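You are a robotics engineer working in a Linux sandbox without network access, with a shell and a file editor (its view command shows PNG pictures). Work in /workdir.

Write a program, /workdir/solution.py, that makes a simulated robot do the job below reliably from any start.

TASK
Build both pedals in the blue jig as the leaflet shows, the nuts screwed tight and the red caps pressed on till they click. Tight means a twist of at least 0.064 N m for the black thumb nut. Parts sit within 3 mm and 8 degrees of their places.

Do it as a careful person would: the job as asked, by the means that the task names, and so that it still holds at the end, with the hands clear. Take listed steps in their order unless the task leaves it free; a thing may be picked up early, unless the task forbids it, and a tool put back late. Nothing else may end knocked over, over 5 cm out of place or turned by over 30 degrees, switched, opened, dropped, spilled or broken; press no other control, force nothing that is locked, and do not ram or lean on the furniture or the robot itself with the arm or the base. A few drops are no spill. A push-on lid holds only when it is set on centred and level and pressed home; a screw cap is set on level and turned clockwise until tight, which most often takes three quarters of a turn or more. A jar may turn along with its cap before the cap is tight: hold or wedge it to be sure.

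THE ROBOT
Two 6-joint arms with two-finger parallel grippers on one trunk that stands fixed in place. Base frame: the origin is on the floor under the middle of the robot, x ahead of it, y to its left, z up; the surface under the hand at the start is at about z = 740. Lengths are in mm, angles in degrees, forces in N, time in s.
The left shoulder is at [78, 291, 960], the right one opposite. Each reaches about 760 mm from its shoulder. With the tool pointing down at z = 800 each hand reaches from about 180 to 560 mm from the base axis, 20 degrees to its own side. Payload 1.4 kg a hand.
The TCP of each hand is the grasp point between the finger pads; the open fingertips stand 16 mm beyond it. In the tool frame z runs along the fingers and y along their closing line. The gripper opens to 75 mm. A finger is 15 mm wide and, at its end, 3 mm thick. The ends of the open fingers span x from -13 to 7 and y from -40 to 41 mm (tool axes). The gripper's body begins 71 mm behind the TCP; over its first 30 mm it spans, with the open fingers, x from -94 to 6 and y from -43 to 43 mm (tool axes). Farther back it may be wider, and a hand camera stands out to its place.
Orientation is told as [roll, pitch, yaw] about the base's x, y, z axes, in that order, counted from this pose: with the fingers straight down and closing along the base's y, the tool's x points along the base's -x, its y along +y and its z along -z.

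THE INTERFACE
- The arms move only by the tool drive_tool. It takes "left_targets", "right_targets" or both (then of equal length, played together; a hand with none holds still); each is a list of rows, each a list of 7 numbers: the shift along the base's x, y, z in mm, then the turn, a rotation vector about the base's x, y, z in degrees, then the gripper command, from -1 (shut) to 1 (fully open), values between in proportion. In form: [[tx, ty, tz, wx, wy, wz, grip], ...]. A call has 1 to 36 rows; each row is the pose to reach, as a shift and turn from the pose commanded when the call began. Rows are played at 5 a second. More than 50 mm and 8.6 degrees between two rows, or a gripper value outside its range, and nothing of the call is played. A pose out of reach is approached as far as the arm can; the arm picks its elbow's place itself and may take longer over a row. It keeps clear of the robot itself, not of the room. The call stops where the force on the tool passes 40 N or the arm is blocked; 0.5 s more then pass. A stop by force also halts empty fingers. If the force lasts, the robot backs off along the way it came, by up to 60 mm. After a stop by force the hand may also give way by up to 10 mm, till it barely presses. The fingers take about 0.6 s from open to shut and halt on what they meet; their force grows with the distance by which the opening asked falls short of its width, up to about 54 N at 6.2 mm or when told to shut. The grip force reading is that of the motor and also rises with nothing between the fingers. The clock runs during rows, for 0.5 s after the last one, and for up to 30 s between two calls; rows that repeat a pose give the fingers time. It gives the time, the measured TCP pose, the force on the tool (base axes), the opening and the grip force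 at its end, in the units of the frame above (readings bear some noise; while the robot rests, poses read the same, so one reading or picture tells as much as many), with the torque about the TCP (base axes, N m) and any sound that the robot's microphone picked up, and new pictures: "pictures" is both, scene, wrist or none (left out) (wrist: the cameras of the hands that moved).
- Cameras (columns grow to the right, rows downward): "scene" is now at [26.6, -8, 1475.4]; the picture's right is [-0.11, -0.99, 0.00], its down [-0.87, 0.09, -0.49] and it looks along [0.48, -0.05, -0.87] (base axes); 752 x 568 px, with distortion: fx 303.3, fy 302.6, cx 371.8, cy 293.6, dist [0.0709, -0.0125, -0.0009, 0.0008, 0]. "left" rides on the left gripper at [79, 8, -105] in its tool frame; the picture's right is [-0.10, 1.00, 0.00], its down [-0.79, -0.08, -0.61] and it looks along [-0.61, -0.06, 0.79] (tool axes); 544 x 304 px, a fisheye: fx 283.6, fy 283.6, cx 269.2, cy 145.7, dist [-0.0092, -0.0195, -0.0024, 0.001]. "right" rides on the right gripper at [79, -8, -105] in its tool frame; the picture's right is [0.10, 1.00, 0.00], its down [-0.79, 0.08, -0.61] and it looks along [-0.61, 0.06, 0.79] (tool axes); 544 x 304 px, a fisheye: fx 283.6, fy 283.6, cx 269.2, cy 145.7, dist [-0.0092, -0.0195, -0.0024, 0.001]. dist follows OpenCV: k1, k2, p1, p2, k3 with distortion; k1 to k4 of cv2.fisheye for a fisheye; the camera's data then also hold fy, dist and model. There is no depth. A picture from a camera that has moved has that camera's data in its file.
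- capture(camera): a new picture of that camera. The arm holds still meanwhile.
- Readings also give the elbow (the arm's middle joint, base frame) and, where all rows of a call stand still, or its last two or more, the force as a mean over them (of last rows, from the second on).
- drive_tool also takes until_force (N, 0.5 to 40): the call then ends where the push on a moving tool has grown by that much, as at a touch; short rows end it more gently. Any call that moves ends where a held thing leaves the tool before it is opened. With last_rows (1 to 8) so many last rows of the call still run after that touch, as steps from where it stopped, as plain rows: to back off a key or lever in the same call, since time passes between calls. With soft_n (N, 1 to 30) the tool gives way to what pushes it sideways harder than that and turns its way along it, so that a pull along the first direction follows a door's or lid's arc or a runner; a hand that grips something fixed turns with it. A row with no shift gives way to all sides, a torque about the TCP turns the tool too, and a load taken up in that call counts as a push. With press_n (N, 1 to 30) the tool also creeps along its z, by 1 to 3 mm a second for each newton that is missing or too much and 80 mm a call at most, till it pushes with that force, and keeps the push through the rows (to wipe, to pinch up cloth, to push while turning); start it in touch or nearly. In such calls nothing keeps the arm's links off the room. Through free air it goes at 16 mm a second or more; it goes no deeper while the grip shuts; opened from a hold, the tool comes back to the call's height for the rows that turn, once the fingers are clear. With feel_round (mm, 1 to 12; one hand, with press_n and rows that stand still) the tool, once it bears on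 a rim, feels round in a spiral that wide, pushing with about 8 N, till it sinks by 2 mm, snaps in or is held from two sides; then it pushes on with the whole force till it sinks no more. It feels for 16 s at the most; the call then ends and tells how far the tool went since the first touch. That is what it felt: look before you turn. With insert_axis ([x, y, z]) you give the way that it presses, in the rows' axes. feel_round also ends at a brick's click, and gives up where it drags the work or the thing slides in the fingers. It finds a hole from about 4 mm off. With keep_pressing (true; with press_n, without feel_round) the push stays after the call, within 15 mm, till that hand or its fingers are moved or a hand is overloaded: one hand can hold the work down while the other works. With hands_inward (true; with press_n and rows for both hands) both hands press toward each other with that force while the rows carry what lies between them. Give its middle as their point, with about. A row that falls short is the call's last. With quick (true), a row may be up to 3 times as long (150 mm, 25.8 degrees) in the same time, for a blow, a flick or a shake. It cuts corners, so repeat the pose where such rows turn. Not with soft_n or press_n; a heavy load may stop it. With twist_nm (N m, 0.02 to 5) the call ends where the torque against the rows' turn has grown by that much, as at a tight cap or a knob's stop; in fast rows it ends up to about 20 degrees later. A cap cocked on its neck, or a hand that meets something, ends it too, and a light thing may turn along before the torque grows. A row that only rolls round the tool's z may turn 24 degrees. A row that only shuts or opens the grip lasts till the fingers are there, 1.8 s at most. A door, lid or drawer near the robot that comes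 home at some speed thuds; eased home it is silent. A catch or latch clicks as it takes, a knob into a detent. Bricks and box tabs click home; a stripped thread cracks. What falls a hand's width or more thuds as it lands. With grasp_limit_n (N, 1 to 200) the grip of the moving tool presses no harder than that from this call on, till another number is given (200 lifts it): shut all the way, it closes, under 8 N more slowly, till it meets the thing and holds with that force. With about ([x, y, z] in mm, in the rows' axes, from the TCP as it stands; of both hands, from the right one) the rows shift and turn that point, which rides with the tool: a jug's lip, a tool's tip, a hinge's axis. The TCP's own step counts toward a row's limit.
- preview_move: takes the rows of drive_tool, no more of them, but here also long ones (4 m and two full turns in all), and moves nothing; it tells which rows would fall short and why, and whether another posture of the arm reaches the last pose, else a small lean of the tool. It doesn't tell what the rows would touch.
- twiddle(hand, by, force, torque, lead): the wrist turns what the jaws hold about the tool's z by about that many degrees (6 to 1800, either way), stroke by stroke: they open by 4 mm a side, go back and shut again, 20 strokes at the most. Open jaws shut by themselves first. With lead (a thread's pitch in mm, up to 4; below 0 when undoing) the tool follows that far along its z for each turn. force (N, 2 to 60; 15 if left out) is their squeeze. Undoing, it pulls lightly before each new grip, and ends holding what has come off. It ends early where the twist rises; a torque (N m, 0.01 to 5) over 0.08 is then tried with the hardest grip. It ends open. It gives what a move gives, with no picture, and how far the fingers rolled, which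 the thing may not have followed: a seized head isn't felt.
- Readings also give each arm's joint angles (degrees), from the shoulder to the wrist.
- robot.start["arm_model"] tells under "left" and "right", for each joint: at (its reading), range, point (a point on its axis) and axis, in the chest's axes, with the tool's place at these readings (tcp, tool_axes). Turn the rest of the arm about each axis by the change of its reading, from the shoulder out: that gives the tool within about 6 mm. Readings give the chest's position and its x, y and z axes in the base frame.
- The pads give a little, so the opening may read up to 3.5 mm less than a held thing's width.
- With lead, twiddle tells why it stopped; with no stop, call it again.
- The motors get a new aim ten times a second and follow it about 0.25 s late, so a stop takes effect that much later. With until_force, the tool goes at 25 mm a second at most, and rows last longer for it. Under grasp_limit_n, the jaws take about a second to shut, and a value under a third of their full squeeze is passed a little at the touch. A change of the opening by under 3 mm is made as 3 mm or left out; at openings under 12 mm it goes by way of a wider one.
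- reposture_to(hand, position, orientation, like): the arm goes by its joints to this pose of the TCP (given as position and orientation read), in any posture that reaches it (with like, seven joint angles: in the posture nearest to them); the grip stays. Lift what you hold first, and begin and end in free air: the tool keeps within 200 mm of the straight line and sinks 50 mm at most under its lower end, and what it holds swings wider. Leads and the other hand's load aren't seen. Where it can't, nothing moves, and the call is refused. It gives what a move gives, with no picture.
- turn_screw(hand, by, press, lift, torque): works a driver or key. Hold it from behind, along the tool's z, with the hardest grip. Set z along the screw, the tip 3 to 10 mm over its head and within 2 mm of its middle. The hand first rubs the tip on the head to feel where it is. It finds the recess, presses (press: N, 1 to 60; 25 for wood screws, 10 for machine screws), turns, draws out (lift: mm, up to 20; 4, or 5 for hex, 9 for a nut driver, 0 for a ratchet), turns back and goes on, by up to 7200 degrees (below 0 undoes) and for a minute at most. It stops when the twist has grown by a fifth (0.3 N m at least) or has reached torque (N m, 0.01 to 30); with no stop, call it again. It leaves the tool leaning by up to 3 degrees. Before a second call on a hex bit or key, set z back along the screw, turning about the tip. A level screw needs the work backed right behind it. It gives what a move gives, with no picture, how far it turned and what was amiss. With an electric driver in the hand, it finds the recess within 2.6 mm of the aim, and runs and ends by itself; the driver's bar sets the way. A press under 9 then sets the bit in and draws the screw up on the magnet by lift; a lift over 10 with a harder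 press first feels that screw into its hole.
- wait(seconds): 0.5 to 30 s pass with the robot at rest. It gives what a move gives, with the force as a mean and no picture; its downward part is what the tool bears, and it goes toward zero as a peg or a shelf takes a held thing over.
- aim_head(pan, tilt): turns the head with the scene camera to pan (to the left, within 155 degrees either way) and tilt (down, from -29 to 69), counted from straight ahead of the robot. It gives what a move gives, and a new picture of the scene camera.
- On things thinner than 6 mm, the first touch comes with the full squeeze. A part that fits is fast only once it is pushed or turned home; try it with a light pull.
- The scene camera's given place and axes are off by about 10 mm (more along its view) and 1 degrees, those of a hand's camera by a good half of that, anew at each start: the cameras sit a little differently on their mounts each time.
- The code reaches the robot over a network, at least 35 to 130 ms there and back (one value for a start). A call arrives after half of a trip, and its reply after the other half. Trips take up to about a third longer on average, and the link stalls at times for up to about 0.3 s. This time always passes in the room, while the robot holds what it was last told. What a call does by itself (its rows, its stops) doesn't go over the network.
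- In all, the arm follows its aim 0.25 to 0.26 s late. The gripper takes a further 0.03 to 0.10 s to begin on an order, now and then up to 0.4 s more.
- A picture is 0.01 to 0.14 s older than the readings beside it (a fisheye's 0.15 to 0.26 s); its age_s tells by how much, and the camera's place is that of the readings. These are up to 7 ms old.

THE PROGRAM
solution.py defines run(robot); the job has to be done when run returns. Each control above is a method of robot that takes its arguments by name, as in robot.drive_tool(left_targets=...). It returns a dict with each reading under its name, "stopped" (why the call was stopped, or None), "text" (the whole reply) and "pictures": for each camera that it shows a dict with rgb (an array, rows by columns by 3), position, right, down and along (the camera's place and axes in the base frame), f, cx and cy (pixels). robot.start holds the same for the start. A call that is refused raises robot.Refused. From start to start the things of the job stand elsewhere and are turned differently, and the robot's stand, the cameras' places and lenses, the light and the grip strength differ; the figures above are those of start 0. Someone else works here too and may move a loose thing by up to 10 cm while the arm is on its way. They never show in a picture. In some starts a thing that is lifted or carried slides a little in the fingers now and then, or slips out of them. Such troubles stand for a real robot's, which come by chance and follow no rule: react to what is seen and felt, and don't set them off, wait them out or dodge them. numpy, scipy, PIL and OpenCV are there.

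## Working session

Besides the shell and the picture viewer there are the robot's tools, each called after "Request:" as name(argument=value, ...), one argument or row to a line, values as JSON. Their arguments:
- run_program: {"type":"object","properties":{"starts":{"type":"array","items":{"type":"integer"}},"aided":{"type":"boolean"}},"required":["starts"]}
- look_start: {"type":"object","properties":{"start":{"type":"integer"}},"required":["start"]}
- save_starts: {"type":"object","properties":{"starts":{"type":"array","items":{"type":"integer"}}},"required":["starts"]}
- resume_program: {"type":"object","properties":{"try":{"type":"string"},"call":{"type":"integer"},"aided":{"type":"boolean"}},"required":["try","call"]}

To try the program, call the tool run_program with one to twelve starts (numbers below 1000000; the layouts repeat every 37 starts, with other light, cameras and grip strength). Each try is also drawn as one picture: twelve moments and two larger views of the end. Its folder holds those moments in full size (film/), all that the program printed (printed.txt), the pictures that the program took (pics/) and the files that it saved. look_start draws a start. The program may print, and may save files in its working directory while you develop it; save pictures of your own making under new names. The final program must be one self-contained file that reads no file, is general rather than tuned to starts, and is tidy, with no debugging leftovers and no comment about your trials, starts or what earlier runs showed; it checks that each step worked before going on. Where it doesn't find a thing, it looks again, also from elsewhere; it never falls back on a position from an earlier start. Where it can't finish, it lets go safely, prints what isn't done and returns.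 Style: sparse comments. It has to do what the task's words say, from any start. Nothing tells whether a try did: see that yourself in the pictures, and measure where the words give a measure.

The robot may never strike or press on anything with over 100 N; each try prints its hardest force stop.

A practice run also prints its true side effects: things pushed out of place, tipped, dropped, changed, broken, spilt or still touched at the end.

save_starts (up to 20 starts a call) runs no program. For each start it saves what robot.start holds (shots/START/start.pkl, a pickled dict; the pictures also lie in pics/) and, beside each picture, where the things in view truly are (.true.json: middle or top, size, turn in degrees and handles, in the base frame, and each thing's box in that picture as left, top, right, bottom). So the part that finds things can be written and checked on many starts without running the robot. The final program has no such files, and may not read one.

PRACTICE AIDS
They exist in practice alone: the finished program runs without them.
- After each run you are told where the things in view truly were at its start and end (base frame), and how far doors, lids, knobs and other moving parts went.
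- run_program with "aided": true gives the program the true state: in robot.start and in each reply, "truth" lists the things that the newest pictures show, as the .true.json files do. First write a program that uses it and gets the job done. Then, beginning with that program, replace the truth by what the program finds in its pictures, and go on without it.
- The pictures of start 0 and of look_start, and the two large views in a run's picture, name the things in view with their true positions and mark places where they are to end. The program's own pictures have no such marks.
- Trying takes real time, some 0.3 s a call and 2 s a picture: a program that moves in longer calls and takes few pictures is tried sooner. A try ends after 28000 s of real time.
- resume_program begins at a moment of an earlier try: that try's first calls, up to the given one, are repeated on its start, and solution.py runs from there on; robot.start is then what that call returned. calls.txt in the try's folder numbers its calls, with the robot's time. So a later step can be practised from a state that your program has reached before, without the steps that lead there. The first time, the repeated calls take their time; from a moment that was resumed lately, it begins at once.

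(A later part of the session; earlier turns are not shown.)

```bash
cd /workdir && cat src/c_vision.py
```

```text
class Thing:
    """A rigid set of solids. With a hand, its pose is told in that hand's tool frame, else in the board's."""

    def __init__(self, kind, solids, pose=None, cov=None):
        self.kind, self.solids = kind, solids
        self.pose = pose or Pose()
        self.rest, self.cov = self.pose, cov
        self.hand = None
        self.trusted = True
        self.skin = np.vstack([solid.skin(3 if solid.radius < 100 else 12) for solid in solids])

    def put(self, pose, cov, hand=None):
        """Pictures may then move the thing from this pose as far as `cov` allows."""
        self.pose = self.rest = pose
        self.cov, self.hand = cov, hand


class View:
    """A picture with its lens. The camera sits at `mount` on a carrier (tool or head) that stands at `pose`."""

    def __init__(self, picture, pose, mount=None, cov=None, hand=None):
        self.rgb = picture['rgb']
        self.f = np.array([picture['f'], picture.get('fy', picture['f'])])
        self.c = np.array([picture['cx'], picture['cy']])
        self.dist = np.array(picture.get('dist', np.zeros(5)), float)
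        self.fisheye = picture.get('model') == 'fisheye'
        self.pose, self.mount, self.cov, self.hand = pose, mount or Pose(), cov, hand
        self.image = self.rgb.astype(np.float32)
        self.light = (self.image / 255) ** GAMMA
        self.size = np.array(self.rgb.shape[1::-1])
        self.cast = np.zeros(3)
        self.riders = []
        self.slopes = {}

    @property
    def camera(self):
        return self.pose @ self.mount

    def pixels(self, q):
        d = self.dist
        if self.fisheye:
            r = np.hypot(q[..., 0], q[..., 1]) + 1e-9
            t = np.arctan2(r, q[..., 2])
            s = np.minimum(t * t, 2.0)
            t = t * (1 + s * (d[0] + s * (d[1] + s * (d[2] + s * d[3]))))
            return q[..., :2] * (t / r)[..., None] * self.f + self.c
        m = q[..., :2] / np.maximum(q[..., 2:], 1e-3)
        return self.bend(m) * self.f + self.c

    def bend(self, m):
        k1, k2, p1, p2, k3 = self.dist
        x, y = m[..., 0], m[..., 1]
        s = np.minimum(x * x + y * y, 3.0)
        k = 1 + s * (k1 + s * (k2 + s * k3))
        return np.stack([x * k + 2 * p1 * x * y + p2 * (s + 2 * x * x),
                         y * k + 2 * p2 * x * y + p1 * (s + 2 * y * y)], -1)

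    def project(self, points):
        return self.pixels(self.camera.local(np.asarray(points, float)))

    def rays(self, uv):
        m, d = (np.asarray(uv, float) - self.c) / self.f, self.dist
        if self.fisheye:
            t = seen = np.hypot(m[..., 0], m[..., 1]) + 1e-12
            for _ in range(8):
                s = np.minimum(t * t, 2.0)
                t = seen / (1 + s * (d[0] + s * (d[1] + s * (d[2] + s * d[3]))))
            q = np.concatenate([m * (np.sin(t) / seen)[..., None], np.cos(t)[..., None]], -1)
        else:
            flat = m
            for _ in range(8):
                flat = flat + m - self.bend(flat)
            q = unit(np.concatenate([flat, np.ones_like(flat[..., :1])], -1))
        return q @ self.camera.R.T

    def at_height(self, uv, z):
        eye, rays = self.camera.p, self.rays(uv)
        return eye + rays * ((z - eye[2]) / np.minimum(rays[..., 2], -1e-3))[..., None]

    def inside(self, uv, margin=3):
        ok = ((uv > margin) & (uv < self.size - 1 - margin)).all(-1)
        return ok & (np.linalg.norm((uv - self.c) / self.f, axis=-1) < (0.97 if self.fisheye else 1.6))

    def place(self, thing):
        return self.pose @ thing.pose if thing.hand is not None and thing.hand is self.hand else where(thing)

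    def gradients(self, blur):
        if blur not in self.slopes:
            soft = cv2.GaussianBlur(tint(self.image).astype(np.float32), (0, 0), blur)
            self.slopes[blur] = np.concatenate(np.gradient(soft, axis=(1, 0)), -1) * 2.5 * np.hypot(blur, 1)
        return self.slopes[blur]


def where(thing):
    return thing.pose if thing.hand is None else thing.hand.pose @ thing.pose


GAMMA = 2.2
OPPONENT = np.array([[0.3, 0.45, 0.25], [1.3, -1.3, 0], [0.65, 0.65, -1.3]])


def tint(rgb):
    """Brightness and two hues, on a log scale."""
    return np.log(rgb + 12.0) @ OPPONENT.T


def sample(image, uv):
    uv = np.asarray(uv, np.float32)
    flat = uv.reshape(-1, 2)
    x, y = np.clip(flat, 0, np.array(image.shape[1::-1]) - 1.001).T
    i, j = y.astype(int), x.astype(int)
    a, b = (x - j)[:, None], (y - i)[:, None]
    image = image.reshape(image.shape[0], image.shape[1], -1)
    out = (image[i, j] * (1 - a) + image[i, j + 1] * a) * (1 - b) + (image[i + 1, j] * (1 - a) + image[i + 1, j + 1] * a) * b
    return out.reshape(uv.shape[:-1] + (-1,))


def trace(view, things, rays):
    """Depth, expected colour, stuff and owner of what each ray meets first."""
    eye = view.camera.p
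    depth, up = np.full(len(rays), np.inf), np.zeros(len(rays))
    stuff, owner = np.zeros(len(rays), int), np.full(len(rays), -1)
    for n, thing in enumerate(things):
        pose = view.place(thing)
        e = pose.local(eye)
        for solid in thing.solids:
            to = pose.R @ (solid.centre - e)
            far = to @ to - solid.radius ** 2
            i = np.flatnonzero(rays @ to > np.sqrt(far)) if far > 0 else np.arange(len(rays))
            if len(i):
                t, normal, s = solid.cast(e, rays[i] @ pose.R)
                hit = t < depth[i]
                i = i[hit]
                depth[i], up[i], stuff[i], owner[i] = t[hit], normal[hit] @ pose.R[2], s[hit], n
    light = np.clip(up, 0, 1)[:, None]
    return depth, COLOURS[stuff, 0] * light + COLOURS[stuff, 1] * (1 - light), stuff, owner


class Edges:
    """The edges that a view should show: where, which way, and the colours expected on their two sides."""

    FIELDS = 'owner solid index step local points uv normal first second sure'.split()

    def __init__(self, view, things, only=None, spacing=4.0, faint=0.2):
        camera, parts = view.camera, []
        for n, thing in enumerate(things):
            if not thing.trusted if only is None else thing not in only:
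                continue
            pose = view.place(thing)
            eye = pose.local(camera.p)
            ahead = camera.axis @ pose.R
            for k, solid in enumerate(thing.solids):
                to = solid.centre - eye
                if solid.seen and to @ ahead > 0.35 * np.linalg.norm(to) - 1.4 * solid.radius:
                    reach = max(np.linalg.norm(to), 0.9 * solid.radius)
                    step = 1.5 ** np.round(np.log(spacing * reach / view.f[0]) / np.log(1.5))
                    step *= 2 if solid.radius > 100 else 1
                    local, tangents, ok = solid.outline(eye, step)
                    i = np.flatnonzero(ok)
                    parts.append((0 * i + n, 0 * i + k, i, 0 * i + step, local[i], pose @ local[i], tangents[i] @ pose.R.T))
        parts = parts or [(np.zeros(0, int),) * 4 + (np.zeros((0, 3)),) * 3]
        self.owner, self.solid, self.index, self.step, self.local, self.points, tangents = map(np.concatenate, zip(*parts))
        self.uv = view.project(self.points)
        along = view.project(self.points + 0.1 * tangents) - self.uv
        self.normal = unit(along)[:, ::-1] * (1, -1)
        reach = np.linalg.norm(self.points - camera.p, axis=1)
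        self.keep(view.inside(self.uv) & (np.linalg.norm(along, axis=1) * reach > 0.015 * view.f[0]))
        reach = np.linalg.norm(self.points - camera.p, axis=1)
        offsets = np.array([-1.6, -0.25, 0.25, 1.6])[:, None, None]
        rays = view.rays(self.uv + offsets * self.normal).reshape(-1, 3)
        depth, colour, stuff, owner = (a.reshape((4, -1) + a.shape[1:]) for a in trace(view, things, rays))
        colour = tint(colour)
        self.first, self.second = colour[0], colour[3]
        self.sure = ~np.isin(stuff[[0, 3]].T, (OTHER, MIRROR))
        slack = 1.0 + reach / view.f[0]
        visible = (depth[1:3].max(0) > reach - slack) & (depth[1:3].min(0) > reach - 4 * slack)
        visible &= (owner[1] == self.owner) | (owner[2] == self.owner)
        contrast = np.linalg.norm(colour[2] - colour[1], axis=1)
        clean = np.linalg.norm(colour[0] - colour[1], axis=1) + np.linalg.norm(colour[3] - colour[2], axis=1) < 0.6 * contrast
        self.keep(visible & clean & ((contrast > faint) | ~self.sure.all(1)) & self.sure.any(1))

    def keep(self, mask):
        for name in self.FIELDS:
            if hasattr(self, name):
                setattr(self, name, getattr(self, name)[mask])

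    def find(self, view, reach):
        """Looks across each edge; gives how far off it shows (px) and how well it matches (0 to 1)."""
        s = np.arange(-reach - 2.5, reach + 2.6, 0.5)
        line = self.uv[:, None] + s[:, None] * self.normal[:, None]
        aside = self.normal[:, None, ::-1] * (0.9, -0.9)
        rgb = (sample(view.image, line) + sample(view.image, line + aside) + sample(view.image, line - aside)) / 3
        colour = tint(rgb) - view.cast
        before, after = colour[:, :-8], colour[:, 8:]
        light = sum(sample(view.light, line + k * aside) for k in (-1, 0, 1)) / 3
        jump = after - before
        size = np.linalg.norm(jump, axis=2)
        expected = np.where(self.sure[:, 1:, None], self.second[:, None], after) - np.where(self.sure[:, :1, None], self.first[:, None], before)
        score = np.maximum(0, (unit(jump) * unit(expected)).sum(2)) ** 2 * size / (size + 0.3 * np.linalg.norm(expected, axis=2) + 0.06)
        for seen, wanted, sure in ((before, self.first, self.sure[:, :1]), (after, self.second, self.sure[:, 1:])):
            miss = (((seen - wanted[:, None]) / (0.9, 0.4, 0.4)) ** 2).sum(2) / (1 + 0.25 * (expected ** 2).sum(2))
            score = score * np.where(sure, 1 / (1 + 0.5 * miss), 0.8)
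        way = (light[:, 8:] - light[:, :-8]) / (light[:, 8:] + light[:, :-8] + 0.004)
        whole = ((light[:, 8:] - light[:, :-8]) * way).sum(2)
        rise = light[:, 3:] - light[:, :-3]
        rise = (rise[:, 1:] + rise[:, :-1]) / 2
        left, middle, right = ((rise[:, k:k + size.shape[1]] * way).sum(2) for k in (1, 2, 3))
        peak = (middle >= left) & (middle > right) & (middle > 0.25 * whole)
        s = s[4:-4]
        best = (score * peak * np.exp(-0.5 * (s / (0.9 * reach)) ** 2)).argmax(1)
        i = np.arange(len(best)), best
        fine = 0.25 * (left[i] - right[i]) / np.minimum(left[i] - 2 * middle[i] + right[i], -1e-6)
        return s[best] + np.clip(fine, -0.25, 0.25), (score * peak)[i]


def image_motion(view, edges, things, free):
    """How each edge point moves in the picture (2 x n) for small motions of the free views and things."""
    camera = view.camera
    q = camera.local(edges.points)
    slope = np.stack([view.pixels(q + 0.01 * d) - edges.uv for d in np.eye(3)], -1) * 100 @ camera.R.T
    J = np.zeros((len(q), 2, 6 * len(free)))
    riding = np.array([t.hand is not None and t.hand is view.hand for t in things])[edges.owner]
    for k, item in enumerate(free):
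        if item is view:
            i, sign, origin, axes = ~riding, -1, view.pose.p, np.eye(3)
        elif item in things:
            i, sign, origin = edges.owner == things.index(item), 1, view.place(item).p
            axes = view.place(item).R @ item.pose.R.T
        else:
            continue
        arm = (edges.points[i] - origin)[:, None]
        J[i, :, 6 * k:6 * k + 6] = sign * np.concatenate([slope[i] @ axes, np.cross(arm, slope[i]) @ axes], -1)
    return J


def search(view, things, item, only=None, bright=False, count=700):
    """Coarse placing of a view or a thing within its uncertainty, by trying many poses on a blurred picture."""
    edges = Edges(view, things, only, spacing=6, faint=0.35)
    if len(edges.uv) < 12:
        return
    rng = np.random.default_rng(1)
    edges.keep(rng.permutation(len(edges.uv))[:350])
    J = image_motion(view, edges, things, [item])
    known = edges.sure.all(1) | bright
    jump = edges.second - edges.first
    wanted = (edges.normal[:, :, None] * (unit(jump) / np.clip(0.6 * np.linalg.norm(jump, axis=1), 0.3, 0.8)[:, None])[:, None])
    wanted = (wanted.reshape(-1, 6) * known[:, None]).astype(np.float32)
    information = np.linalg.inv(item.cov)
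    mean, cov = np.zeros(6), item.cov
    size = np.sqrt(np.einsum('nia,ab,nib->n', J, cov, J).mean())
    for blur in [b for b in (8, 8, 5, 5, 3, 3, 2, 1.5) if b < max(size, 2.1)]:
        tries = mean + rng.standard_normal((count, 6)) @ np.linalg.cholesky(cov).T
        uv = np.clip(edges.uv + (tries @ J.reshape(-1, 6).T).reshape(count, -1, 2) + 0.5, 0, view.size - 1).astype(int)
        match = np.einsum('tnc,nc->tn', view.gradients(blur)[uv[..., 1], uv[..., 0]], wanted)
        score = np.clip(match, -0.3, 1).sum(1) / max(known.sum(), 20) - 0.002 * np.einsum('ta,ab,tb->t', tries, information, tries)
        elite = tries[np.argsort(-score)[:count // 20]]
        mean, cov = elite.mean(0), 1.3 * np.cov(elite.T) + 0.03 * cov
    item.pose = item.pose.moved(mean)


def fit(views, things, free, only=None, reaches=(6, 3, 2), start=None, noise=0.55):
    """Moves the free views and things till their edges lie on the pictures'. Gives each thing's share of edges found."""
    start = start or [item.pose for item in free]
    prior = np.zeros((6 * len(free),) * 2)
    for k, item in enumerate(free):
        prior[6 * k:6 * k + 6, 6 * k:6 * k + 6] = np.linalg.inv(item.cov)
    for reach in reaches:
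        rows, misses, weights, owners = [], [], [], []
        for view in views:
            scene = things + view.riders
            edges = Edges(view, scene, only)
            miss, weight = edges.find(view, reach)
            rows.append(np.einsum('ni,nia->na', edges.normal, image_motion(view, edges, scene, free)))
            misses.append(miss)
            weights.append(np.clip((weight - 0.08) / 0.35, 0, 1))
            owners += [scene[n] for n in edges.owner]
            view.edges, view.miss, view.weight = edges, miss, weights[-1]
        J, miss, weight = np.vstack(rows), np.concatenate(misses), np.concatenate(weights)
        offset = np.concatenate([item.pose.minus(first) for item, first in zip(free, start)] + [np.zeros(0)])
        x = np.zeros(len(offset))
        for scale in np.geomspace(reach, max(0.6, reach / 4), 6):
            w = weight / (1 + ((miss - J @ x) / scale) ** 2) ** 2 / noise ** 2
            information = prior + (J.T * w) @ J
            x = np.linalg.solve(information, J.T @ (w * miss) - prior @ offset)
        for k, item in enumerate(free):
            item.pose = item.pose.moved(x[6 * k:6 * k + 6])
    cov = np.linalg.inv(information)
    for k, item in enumerate(free):
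        item.fitted = cov[6 * k:6 * k + 6, 6 * k:6 * k + 6]
    found = np.minimum(1, 2 * weight) * (np.abs(miss - J @ x) < 1.0)
    tally = {}
    for thing, f in zip(owners, found):
        tally.setdefault(thing, []).append(f)
    for thing in things + [r for view in views for r in view.riders]:
        thing.shown = len(tally.get(thing, ()))
        thing.found = float(np.mean(tally.get(thing, 0.0)))
    return float(found.mean()) if len(found) else 0.0


def balance(view, things):
    """Finds the picture's colour cast from the wood of the board."""
    uv = np.stack(np.meshgrid(*(np.arange(8, n, 14.0) for n in view.size)), -1).reshape(-1, 2)
    _, colour, stuff, _ = trace(view, things + view.riders, view.rays(uv))
    wood = (stuff == WOOD) & view.inside(uv)
    if wood.sum() > 25:
        view.cast = np.median(tint(sample(view.image, uv[wood])) - tint(colour[wood]), 0)
    return wood.sum() > 25
```

```bash
cd /workdir && cat src/d_arm.py src/e_plan.py
```

```text
DOWN = np.diag([-1.0, 1.0, -1.0])
FULL_GAP = 75.0


class Trouble(Exception):
    """A step did not work."""


def attitude(heading, tilt):
    """Tool axes for fingers that point down, tilted toward the heading; the camera trails behind."""
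    return turn(Z, heading) @ turn(Y, -tilt) @ DOWN


def spin(axis, angles, v):
    c, s = np.cos(angles)[:, None], np.sin(angles)[:, None]
    return v * c + np.cross(axis, v) * s + (v @ axis)[..., None] * axis * (1 - c)


def sweep(axis, a, b):
    return np.arctan2(np.cross(a, b) @ axis, (a * b).sum(-1) - (a @ axis) * (b @ axis))


def camera_pose(picture):
    return Pose(picture['position'], square(np.array([picture['right'], picture['down'], picture['along']]).T))


class Arm:
    """Kinematics in the base frame; joint angles are in radians."""

    def __init__(self, model, chest):
        moving = [k for k, (low, high) in enumerate(model['range']) if high > low]
        self.at, self.range = np.radians(model['at'])[moving], np.radians(model['range'])[moving]
        self.points, self.axes = chest @ np.array(model['point'])[moving], unit(np.array(model['axis'])[moving]) @ chest.R.T
        self.tool = chest @ Pose(model['tcp'], square(np.array(model['tool_axes']).T))
        self.wrist = self.points[5] + self.axes[5] * ((self.points[4] - self.points[5]) @ self.axes[5])

    def forward(self, q):
        link, points, axes = Pose(), [], []
        for point, axis, change in zip(self.points, self.axes, q - self.at):
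            points.append(link @ point)
            axes.append(link.R @ axis)
            link = link @ Pose().turned(rot(axis * change), point)
        return link @ self.tool, np.array(points), np.array(axes)

    def inverse(self, p, R):
        """Joint angles for many poses at once, and for each joint the degrees left to its limit."""
        a, P = self.axes, self.points
        G = R @ self.tool.R.T
        wrist = p + G @ (self.wrist - self.tool.p) - P[0]
        d0 = sweep(a[0], self.wrist - P[0], wrist)
        roll, side = spin(a[0], -d0, G @ a[5]), spin(a[0], -d0, G @ a[4])
        u, v = a[1] @ a[5], a[1] @ np.cross(a[4], a[5])
        d4 = np.arcsin(np.clip(roll @ a[1] * np.sign(v) / np.hypot(u, v), -1, 1)) - np.arctan(u / v)
        pitch = sweep(a[1], spin(a[4], d4, a[5]), roll)
        d5 = sweep(a[5], a[4], spin(a[4], -d4, spin(a[1], -pitch, side)))
        span = P[0] + spin(a[0], -d0, wrist) - spin(a[1], pitch, self.wrist - P[3]) - P[1]
        upper, fore = P[2] - P[1], P[3] - P[2]
        lengths = np.linalg.norm(upper) * np.linalg.norm(fore)
        bend = np.arccos(np.clip(((span * span).sum(1) - upper @ upper - fore @ fore) / (2 * lengths), -1, 1))
        bent = sweep(a[1], upper, fore)
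        d2 = np.sign(bent) * bend - bent
        d1 = sweep(a[1], upper + spin(a[1], d2, fore), span)
        q = wrap(self.at + np.c_[d0, d1, d2, pitch - d1 - d2, d4, d5] - self.range.mean(1), 2 * np.pi) + self.range.mean(1)
        room = np.degrees(np.minimum(q - self.range[:, 0], self.range[:, 1] - q))
        room[:, 2] = np.minimum(room[:, 2], 2 * np.degrees(bend) - 22)
        room[:, 0] = np.minimum(room[:, 0], (np.hypot(wrist[:, 0], wrist[:, 1]) - 90) / 3)
        return q, room

    def joints(self, pose):
        return self.inverse(pose.p[None], pose.R[None])[0][0]


class Hand:
    """One arm. A Kalman filter, fed by pictures, tells how the true pose differs from the one that the motors read."""

    SPREADS = np.r_[np.radians([1.2, 1.2, 1.2, 2, 2, 2, 0, 0.08, 0.12, 0.5, 0.5, 0, 0, 0, 0, 0.3, 0.3, 0, 0.08]),
                    10, 10, 6, np.radians([0.5, 0.5, 1.3, 0.12, 0.12, 0.2, 0.35, 0.3, 0.25])]
    BACKLASH = np.radians(0.15)
    STIFFNESS = np.array([450, 450, 370, 150, 150, 150]) * 1000.0  # N mm per radian

    def __init__(self, cell, side):
        self.cell, self.robot, self.side = cell, cell.robot, side
        start = self.robot.start
        self.arm = Arm(start['arm_model'][side], Pose(start['chest position'], square(np.array(start['chest axes']).T)))
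        self.x, self.P = np.zeros(len(self.SPREADS)), np.diag(self.SPREADS ** 2)
        self.x[18] = self.BACKLASH
        self.q, self.slack, self.load, self.parked = None, 0.0, None, False
        self.hear(start)
        self.sent, self.opening = self.read, FULL_GAP
        self.lens = self.mount = self.read.inv() @ camera_pose(start['pictures'][side])
        self.shapes = {}

    def hear(self, reply):
        roll, pitch, yaw = reply[self.side + '_orientation']
        self.gap, self.force = reply[self.side + '_finger_gap'], np.array(reply[self.side + '_contact_force'])
        self.note(Pose(reply[self.side + '_position'], turn(Z, yaw) @ turn(Y, pitch) @ turn(X, roll) @ DOWN))

    def note(self, read):
        q = self.arm.joints(read)
        if self.q is not None:
            self.slack = float(np.clip(self.slack + (q - self.q)[0] / max(self.x[18], self.BACKLASH / 3), -1, 1))
            keep = np.ones(len(self.x))
            keep[-6:] = 0.9 * np.exp(-np.abs(q - self.q) / np.radians(12))
            self.x, self.P = self.x * keep, self.P * np.outer(keep, keep) + np.diag((1 - keep ** 2) * self.SPREADS ** 2)
        self.read, self.q = read, q

    def effects(self, q, slack):
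        """How joint offsets, sag, backlash, the board's place and free play each move the tool."""
        tool, points, axes = self.arm.forward(q)
        J = np.vstack([np.cross(axes, tool.p - points).T, axes.T])
        masses = [((points[1] + points[2]) / 2, 12, 2), ((points[2] + points[3]) / 2, 10, 3), (points[3], 4, 3),
                  (points[5], 4, 5), ((points[5] + tool.p) / 2, 6, 6)]
        torque = sum(weight / 1000 * (np.cross(at - points, -Z) * axes).sum(1) * (np.arange(6) < carriers)
                     for at, weight, carriers in masses)
        return np.hstack([J, J * (torque - (0, 9, 4.5, 0.3, 0, 0)), J * np.tanh(torque / 0.1), -J[:, :1] * slack,
                          lever(tool.p - self.cell.base.p), J])

    @property
    def pose(self):
        return self.cell.base.inv() @ self.read.moved(self.effects(self.q, self.slack) @ self.x)

    @property
    def frame(self):
        """The board's pose as this arm finds it."""
        return self.cell.base.moved(-self.x[19:25])

    @property
    def lag(self):
        return (self.read.p - self.sent.p) @ self.cell.base.R

    def doubt(self):
        H = both(self.cell.base.R.T) @ self.effects(self.q, self.slack)
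        return H, H @ self.P @ H.T + spread(0.25, 0.08)

    def learn(self, pose, cov):
        H, S = self.doubt()
        K = self.P @ H.T @ np.linalg.inv(S)
        self.x = self.x + K @ pose.minus(self.pose)
        self.P = self.P - K @ (S - cov) @ K.T
        self.P = (self.P + self.P.T) / 2

    def aims(self, poses, loose):
        """The readings at which the hand truly has these poses; if loose, the base motor stands in the middle of its play."""
        slack, error, aims = self.slack, self.effects(self.q, self.slack) @ self.x, []
        link = self.q[0] - slack * self.x[18]
        for pose in poses:
            true = self.cell.base @ pose
            for k in range(3):
                q = self.arm.joints(true.moved(-error))
                if k == 1:
                    change = q[0] - slack * self.x[18] - link
                    link += change
                    slack = 0.0 if loose else np.sign(change) if abs(change) > np.radians(0.03) else 0.6 * slack
                error = self.effects(q, slack) @ self.x
            aims.append(true.moved(-error))
        return aims

    def pressing(self, pose, force):
        """The pose to ask for so that the soft arm, held up at this pose, presses straight down with that force."""
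        tool, points, axes = self.arm.forward(self.arm.joints(self.cell.base @ pose))
        J = both(self.cell.base.R.T) @ np.vstack([np.cross(axes, tool.p - points).T, axes.T])
        return pose.moved(-force * J @ (J[2] / self.STIFFNESS))

    def drive(self, poses, gap=None, pace=25.0, trim=0.0, dwell=1, loose=False, **options):
        """Goes through these true poses, `pace` mm a row. `trim` is the share of the arm's lag that is made up for."""
        self.opening = self.opening if gap is None else gap
        self.parked = False
        origin = self.sent.moved(trim * self.read.minus(self.sent))
        rows, last = [], origin
        for aim in self.aims(poses, loose) or [origin]:
            step = aim.minus(last)
            count = int(max(np.linalg.norm(step[:3]) / pace, np.degrees(np.linalg.norm(step[3:])) / 6.5)) + 1
            rows += [last.moved(step * (k + 1) / count) for k in range(count)]
            last = aim
        rows += [last] * dwell
        grip = float(np.clip(2 * self.opening / FULL_GAP - 1, -1, 1))
        for k in range(0, len(rows), 36):
            steps = [row.minus(origin) for row in rows[k:k + 36]]
            targets = [[*map(float, np.r_[step[:3], np.degrees(step[3:])]), grip] for step in steps]
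            reply = self.robot.drive_tool(**{self.side + '_targets': targets}, **options)
            self.hear(reply)
            origin = rows[k:k + 36][-1]
            self.sent = self.read if reply['stopped'] or 'press_n' in options else origin
            if reply['stopped']:
                break
        return reply

    def reach(self, p, R):
        """For poses in the board's frame: joint angles, and a cost that is endless out of reach."""
        q, room = self.arm.inverse(self.frame @ p, self.frame.R @ R)
        return q, np.where(room.min(1) > 6, (np.maximum(0, 1 - room / 28) ** 2).sum(1) * 3, np.inf)

    def shape(self, gap):
        gap = round(gap)
        if gap not in self.shapes:
            self.shapes[gap] = Bulk(hand_solids(gap, self.lens))
        return self.shapes[gap]

    def body(self):
        body = Thing('hand', hand_solids(self.gap, self.lens))
        body.hand, body.trusted = self, False
        return body

    def fingers(self):
        fingers = Thing('fingers', finger_solids(self.gap))
        fingers.hand, fingers.trusted = self, False
        return fingers

    def view(self):
        picture = self.robot.capture(camera=self.side)['pictures'][self.side]
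        view = View(picture, self.pose, self.mount, self.doubt()[1], self)
        view.riders = [self.fingers()]
        return view

    def calibrate(self, picture):
        """Finds where the camera truly sits from the outline of the open fingers."""
        view = View(picture, Pose(), self.mount, None, self)
        fingers = self.fingers()
        fingers.cov, fingers.trusted = spread(5, 0.35), True
        backdrop = Thing('backdrop', [box((-3000, 3000), (-3000, 3000), (60, 70), OTHER, False)])
        search(view, [fingers, backdrop], fingers, bright=True)
        found = fit([view], [fingers], [fingers], reaches=(5, 3, 2, 2), start=[Pose()], noise=0.4)
        if found > 0.5:
            self.mount = fingers.pose.inv() @ self.mount
        return found


SPARE = 4.5  # room between an open finger and the part
SYMMETRY = {'spindle': 60, 'body': 180, 'reflector': 180}


class Bulk:
    """Convex blocks that move together."""

    def __init__(self, blocks):
        self.blocks = blocks
        most = max(len(block.planes) for block in blocks)
        self.planes = np.stack([np.resize(block.planes, (most, 4)) for block in blocks], 1).astype(np.float32)
        self.skin = np.vstack([block.skin(15) for block in blocks] + [block.corners for block in blocks])

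    def carrying(self, thing, pose):
        corners = [(x, y, z) for x, y, z in itertools.product(*zip(thing.skin.min(0), thing.skin.max(0)))]
        return Bulk(self.blocks + [Block(pose @ corners, OTHER)])


class Room:
    """What a hand must keep clear of."""

    def __init__(self, things):
        self.points = np.vstack([where(thing) @ thing.skin for thing in things])
        self.slabs = [(where(thing), solid) for thing in things for solid in thing.solids if solid.radius > 100]

    def clearance(self, pose, bulk, most=20.0):
        skin = pose @ bulk.skin
        near = self.points[((self.points > skin.min(0) - most) & (self.points < skin.max(0) + most)).all(1)]
        gaps = [solid.distance(at.local(skin)).min() for at, solid in self.slabs]
        if len(near):
            local = np.vstack([pose.local(near).T, np.ones(len(near))]).astype(np.float32)
            gaps.append((bulk.planes @ local).max(0).min())
        return float(min([most, *gaps]))


class Grip:
    """The tool's pose in a part's frame when it holds the part at a point, `depth` along the fingers."""

    def __init__(self, point, R, width, depth, cost):
        self.pose = Pose(point - R @ (0.3, 0, depth), R)
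        self.point, self.width, self.cost = np.array(point, float), width, cost
        self.opening = min(FULL_GAP, width + 2 * SPARE)


def grips_for(kind):
    upright, around = range(-55, 56, 5), range(-140, 141, 5)
    if kind in RINGS:
        _, r, _, h, _ = RINGS[kind]
        corner = lambda tilt: 6 * abs(np.sin(np.radians(tilt)))
        return [Grip(Z * h / 2, attitude(0, t), 2 * r, np.clip(14 - (h / 2 + below - corner(t)) / np.cos(np.radians(t)), 5, most), cost)
                for t in upright for below, most, cost in ((3, 10, 0), (-1.3, 13, 3))]
    if kind == 'spindle':
        return [Grip(Z * z, attitude(a, t), width, 5, cost) for a in range(0, 60, 10) for t in upright
                for z, width, cost in ((60, 8.9, 0), (98, 6.9, 0.7))]
    if kind == 'reflector':
        return [Grip(Z * 53, attitude(a, t), width, 8, cost) for t in upright for a, width, cost in ((0, 6.6, 0), (90, 13.7, 0.5))]
    if kind == 'cap':
        grips = [Grip(Z * z, attitude(0, t), 26, depth, cost + extra) for t in around
                 for z, cost in ((15, 0), (7, 2), (20, 2)) for depth, extra in ((5, 0), (9, 0.7), (12, 2.5))]
        return grips + [Grip(Z * 13.5, turn(X, a) @ attitude(0, t), 27, depth, cost) for a in (90, -90) for t in (0, 5, 10)
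                        for depth, cost in ((6, 2), (13, 3.5), (18, 6))]
    grips = [Grip(Z * 71, attitude(a, t), 25.8, depth, cost) for a in range(0, 180, 15) for t in around
             for depth, cost in ((7, 0), (10, 0.7), (12.5, 3))]
    grips += [Grip(Z * z, attitude(a, t), 20.2, depth, 0.3 + abs(a) / 20 + cost) for z in (24, 36, 46) for a in (-30, -15, 0, 15, 30)
              for t in around if abs(t) > 35 for depth, cost in ((8, 0), (11.5, 2))]
    for y in (-36.6, 36.6):
        grips += [Grip((0, y, 56), attitude(90, t), 19.3, 6, 1.5) for t in around]
        grips += [Grip((0, y, z), attitude(0, t), 13, 6, 2.5) for z in (24, 46) for t in around if abs(t) > 35]
        grips += [Grip((0, y, 34.9), turn(X, a) @ attitude(0, t), 61.8, 7, 2) for a in (90, -90) for t in range(0, 360, 10)]
    return grips


@functools.lru_cache(None)
def grips_of(kind):
    own = Room([Thing(kind, SHAPES[kind])])
    fingers = functools.lru_cache(None)(lambda gap: Bulk(finger_blocks(gap, 1)))
    return [grip for grip in grips_for(kind) if own.clearance(grip.pose, fingers(grip.opening)) > 1.5]


class Stop:
    """A place where a part is taken or left: it moves upright over `rise`, and is let go at one of the heights in `drops`."""

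    def __init__(self, pose, rise, drops=(0.0,), cost=0.0):
        self.pose, self.rise, self.drops, self.cost = pose, rise, drops, cost


class Leg:
    """One carry: which hand, which grip, and the part's pose at both ends."""

    def __init__(self, hand, grip, source, stop, target, drop, cost):
        self.hand, self.grip, self.source, self.stop, self.target, self.drop, self.cost = hand, grip, source, stop, target, drop, cost


def awkwardness(R):
    """A hand sees best, and sags least, when it points down with a slight tilt."""
    tilt = np.degrees(np.arctan2(-R[:, 2, 0], -R[:, 2, 2])) - 12
    return (tilt / np.where(tilt > 0, 24, 40)) ** 2 + 12 * R[:, 2, 1] ** 2


class Router:
    """Finds the cheapest carries that take a part to a goal, setting it down on the way where one grip cannot do."""

    def __init__(self, cell, thing, others, start, goals, spots=(), banned=()):
        self.thing, self.room, self.stops = thing, Room(others), [start, *goals, *spots]
        self.goals = 1 + len(goals)
        self.grips = grips_of(thing.kind)
        self.hands = cell.hands
        self.turns = [Pose(R=turn(Z, a)) for a in range(0, 360, SYMMETRY.get(thing.kind, 15))]
        if thing.kind in RINGS or thing.kind == 'reflector':
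            self.turns += [spun @ Pose(Z * thing.skin[:, 2].max(), turn(X, 180)) for spun in self.turns]
        held = [[spun @ grip.pose for spun in self.turns] for grip in self.grips]
        p, R = np.array([[h.p for h in row] for row in held]), np.array([[h.R for h in row] for row in held])
        self.cost = np.full((len(self.stops), len(self.hands)) + p.shape[:2], np.inf)
        for n, stop in enumerate(self.stops):
            at, axes = stop.pose @ p, stop.pose.R @ R
            usable = (axes[..., 2, 2] < -0.55) & (np.abs(axes[..., 2, 1]) < 0.6)
            at, axes = at[usable], axes[usable]
            for h, hand in enumerate(self.hands):
                low, high = (hand.reach(at + Z * z, axes)[1] for z in (stop.drops[0], stop.rise + 12))
                self.cost[n, h][usable] = awkwardness(axes) + (low + high) / 2 + stop.cost
        for hand, grip in banned:
            self.cost[0, self.hands.index(hand), [g for g, other in enumerate(self.grips) if alike(grip, other)]] += 4
        self.cost = (self.cost + np.array([grip.cost for grip in self.grips])[:, None] / 2).reshape(len(self.stops), -1, len(self.turns))
        self.best, self.checked = self.cost.min(2), {}

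    def parts(self, n, k, s):
        return self.stops[n], self.hands[k // len(self.grips)], self.grips[k % len(self.grips)], self.stops[n].pose @ self.turns[s]

    def check(self, n, k, s):
        stop, hand, grip, pose = self.parts(n, k, s)
        bulk, tool = hand.shape(grip.opening), pose @ grip.pose
        penalty = np.inf
        for drop in stop.drops:
            gap = self.room.clearance(tool.shifted(Z * drop), bulk)
            if gap > (-0.5 if drop == stop.drops[-1] else 2.0):
                above = min(self.room.clearance(tool.shifted(Z * z), bulk) for z in np.arange(drop + 8, stop.rise + 35, 16))
                if above > 2:
                    penalty = 1.5 * (1 - min(gap, 5) / 5) ** 2 + 6 * max(0, 1 - gap) + 2 * (1 - min(above, 10) / 10) ** 2 + 0.04 * (drop - stop.drops[0])
                break
        self.checked[n, k, s] = drop
        self.cost[n, k, s] += penalty
        self.best[n, k] = self.cost[n, k].min()

    def cheapest(self, most_legs):
        value, trail, best = self.best[0], [], (np.inf, [])
        for _ in range(most_legs):
            total = value + self.best
            via, arrival = total.argmin(1), total.min(1)
            n = 1 + int(arrival[1:self.goals].argmin())
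            if arrival[n] < best[0]:
                chain = [(n, via[n])]
                for came, origin in reversed(trail):
                    m = origin[chain[-1][1]]
                    chain += [(m, chain[-1][1]), (m, came[m])]
                best = arrival[n], [(0, chain[-1][1])] + chain[::-1]
            if len(self.stops) == self.goals:
                break
            onward = (arrival[:, None] + self.best + 3)[self.goals:]
            trail.append((via, onward.argmin(0) + self.goals))
            value = onward.min(0)
        return best

    def legs(self, most_legs=1):
        for _ in range(6000):
            cost, chain = self.cheapest(most_legs)
            chain = [(n, k, int(self.cost[n, k].argmin())) for n, k in chain]
            unchecked = [key for key in chain if key not in self.checked]
            if not unchecked:
                return [Leg(*self.parts(*a)[1:], self.stops[b[0]], self.parts(*b)[3], self.checked[b], cost)
                        for a, b in zip(chain[::2], chain[1::2])]
            for key in unchecked:
                self.check(*key)
        return []


def alike(a, b):
    difference = a.pose.minus(b.pose)
    return np.linalg.norm(a.point - b.point) < 5 and np.degrees(np.linalg.norm(difference[3:])) < 18


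def free_path(hand, goal, room, bulk):
    """Poses that lead to the goal clear of the room: up, across by the joints, and down."""
    start, base = hand.pose, hand.frame.inv()
    ends = []
    for pose in (start, goal):
        least = min(room.clearance(pose, bulk), 3) - 0.5
        lifts = [pose]
        for z in range(15, 181, 15):
            lifted = pose.shifted(Z * z)
            if np.isinf(hand.reach(lifted.p[None], lifted.R[None])[1][0]) or room.clearance(lifted, bulk) < least:
                break
            lifts.append(lifted)
        ends.append(lifts)
    options = [(15 * (i + j) + 4 * bulge, i, j, bulge) for i in (0, 2, 4, 7, 10, 12) for j in (0, 2, 4, 7, 10, 12) for bulge in (0, 15, 30, 50)]
    options = sorted({(c, min(i, len(ends[0]) - 1), min(j, len(ends[1]) - 1), b) for c, i, j, b in options})
    for margin in (14, 7):
        tried = set()
        for _, i, j, bulge in options:
            if (i, j, bulge) in tried:
                continue
            tried.add((i, j, bulge))
            a, b = ends[0][i], ends[1][j]
            qa, qb = (hand.reach(pose.p[None], pose.R[None])[0][0] for pose in (a, b))
            count = int(max(np.linalg.norm(a.p - b.p) / 12, np.degrees(np.abs(qa - qb).max()) / 4, bulge / 1.2)) + 1
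            floors = [room.clearance(pose, bulk) - 0.5 for pose in (a, b)]
            path = {}
            for k in sorted(range(1, count), key=lambda k: -(k & -k)):
                t = k / count
                q = qa + t * (qb - qa) - np.radians(bulge) * np.sin(np.pi * t) * np.eye(6)[1]
                pose = path[k] = base @ hand.arm.forward(q)[0]
                needed = min(margin, *(floor + 0.2 * np.linalg.norm(pose.p - end.p) for floor, end in zip(floors, (a, b))))
                if q[1] < hand.arm.range[1, 0] + 0.2 or room.clearance(pose, bulk) < needed:
                    break
            else:
                return [a] * (2 if i else 0) + [path[k] for k in range(2, count - 1, 2)] + [b] * (2 if j else 0) + [goal]
    raise Trouble('no free way for the %s hand' % hand.side)
```

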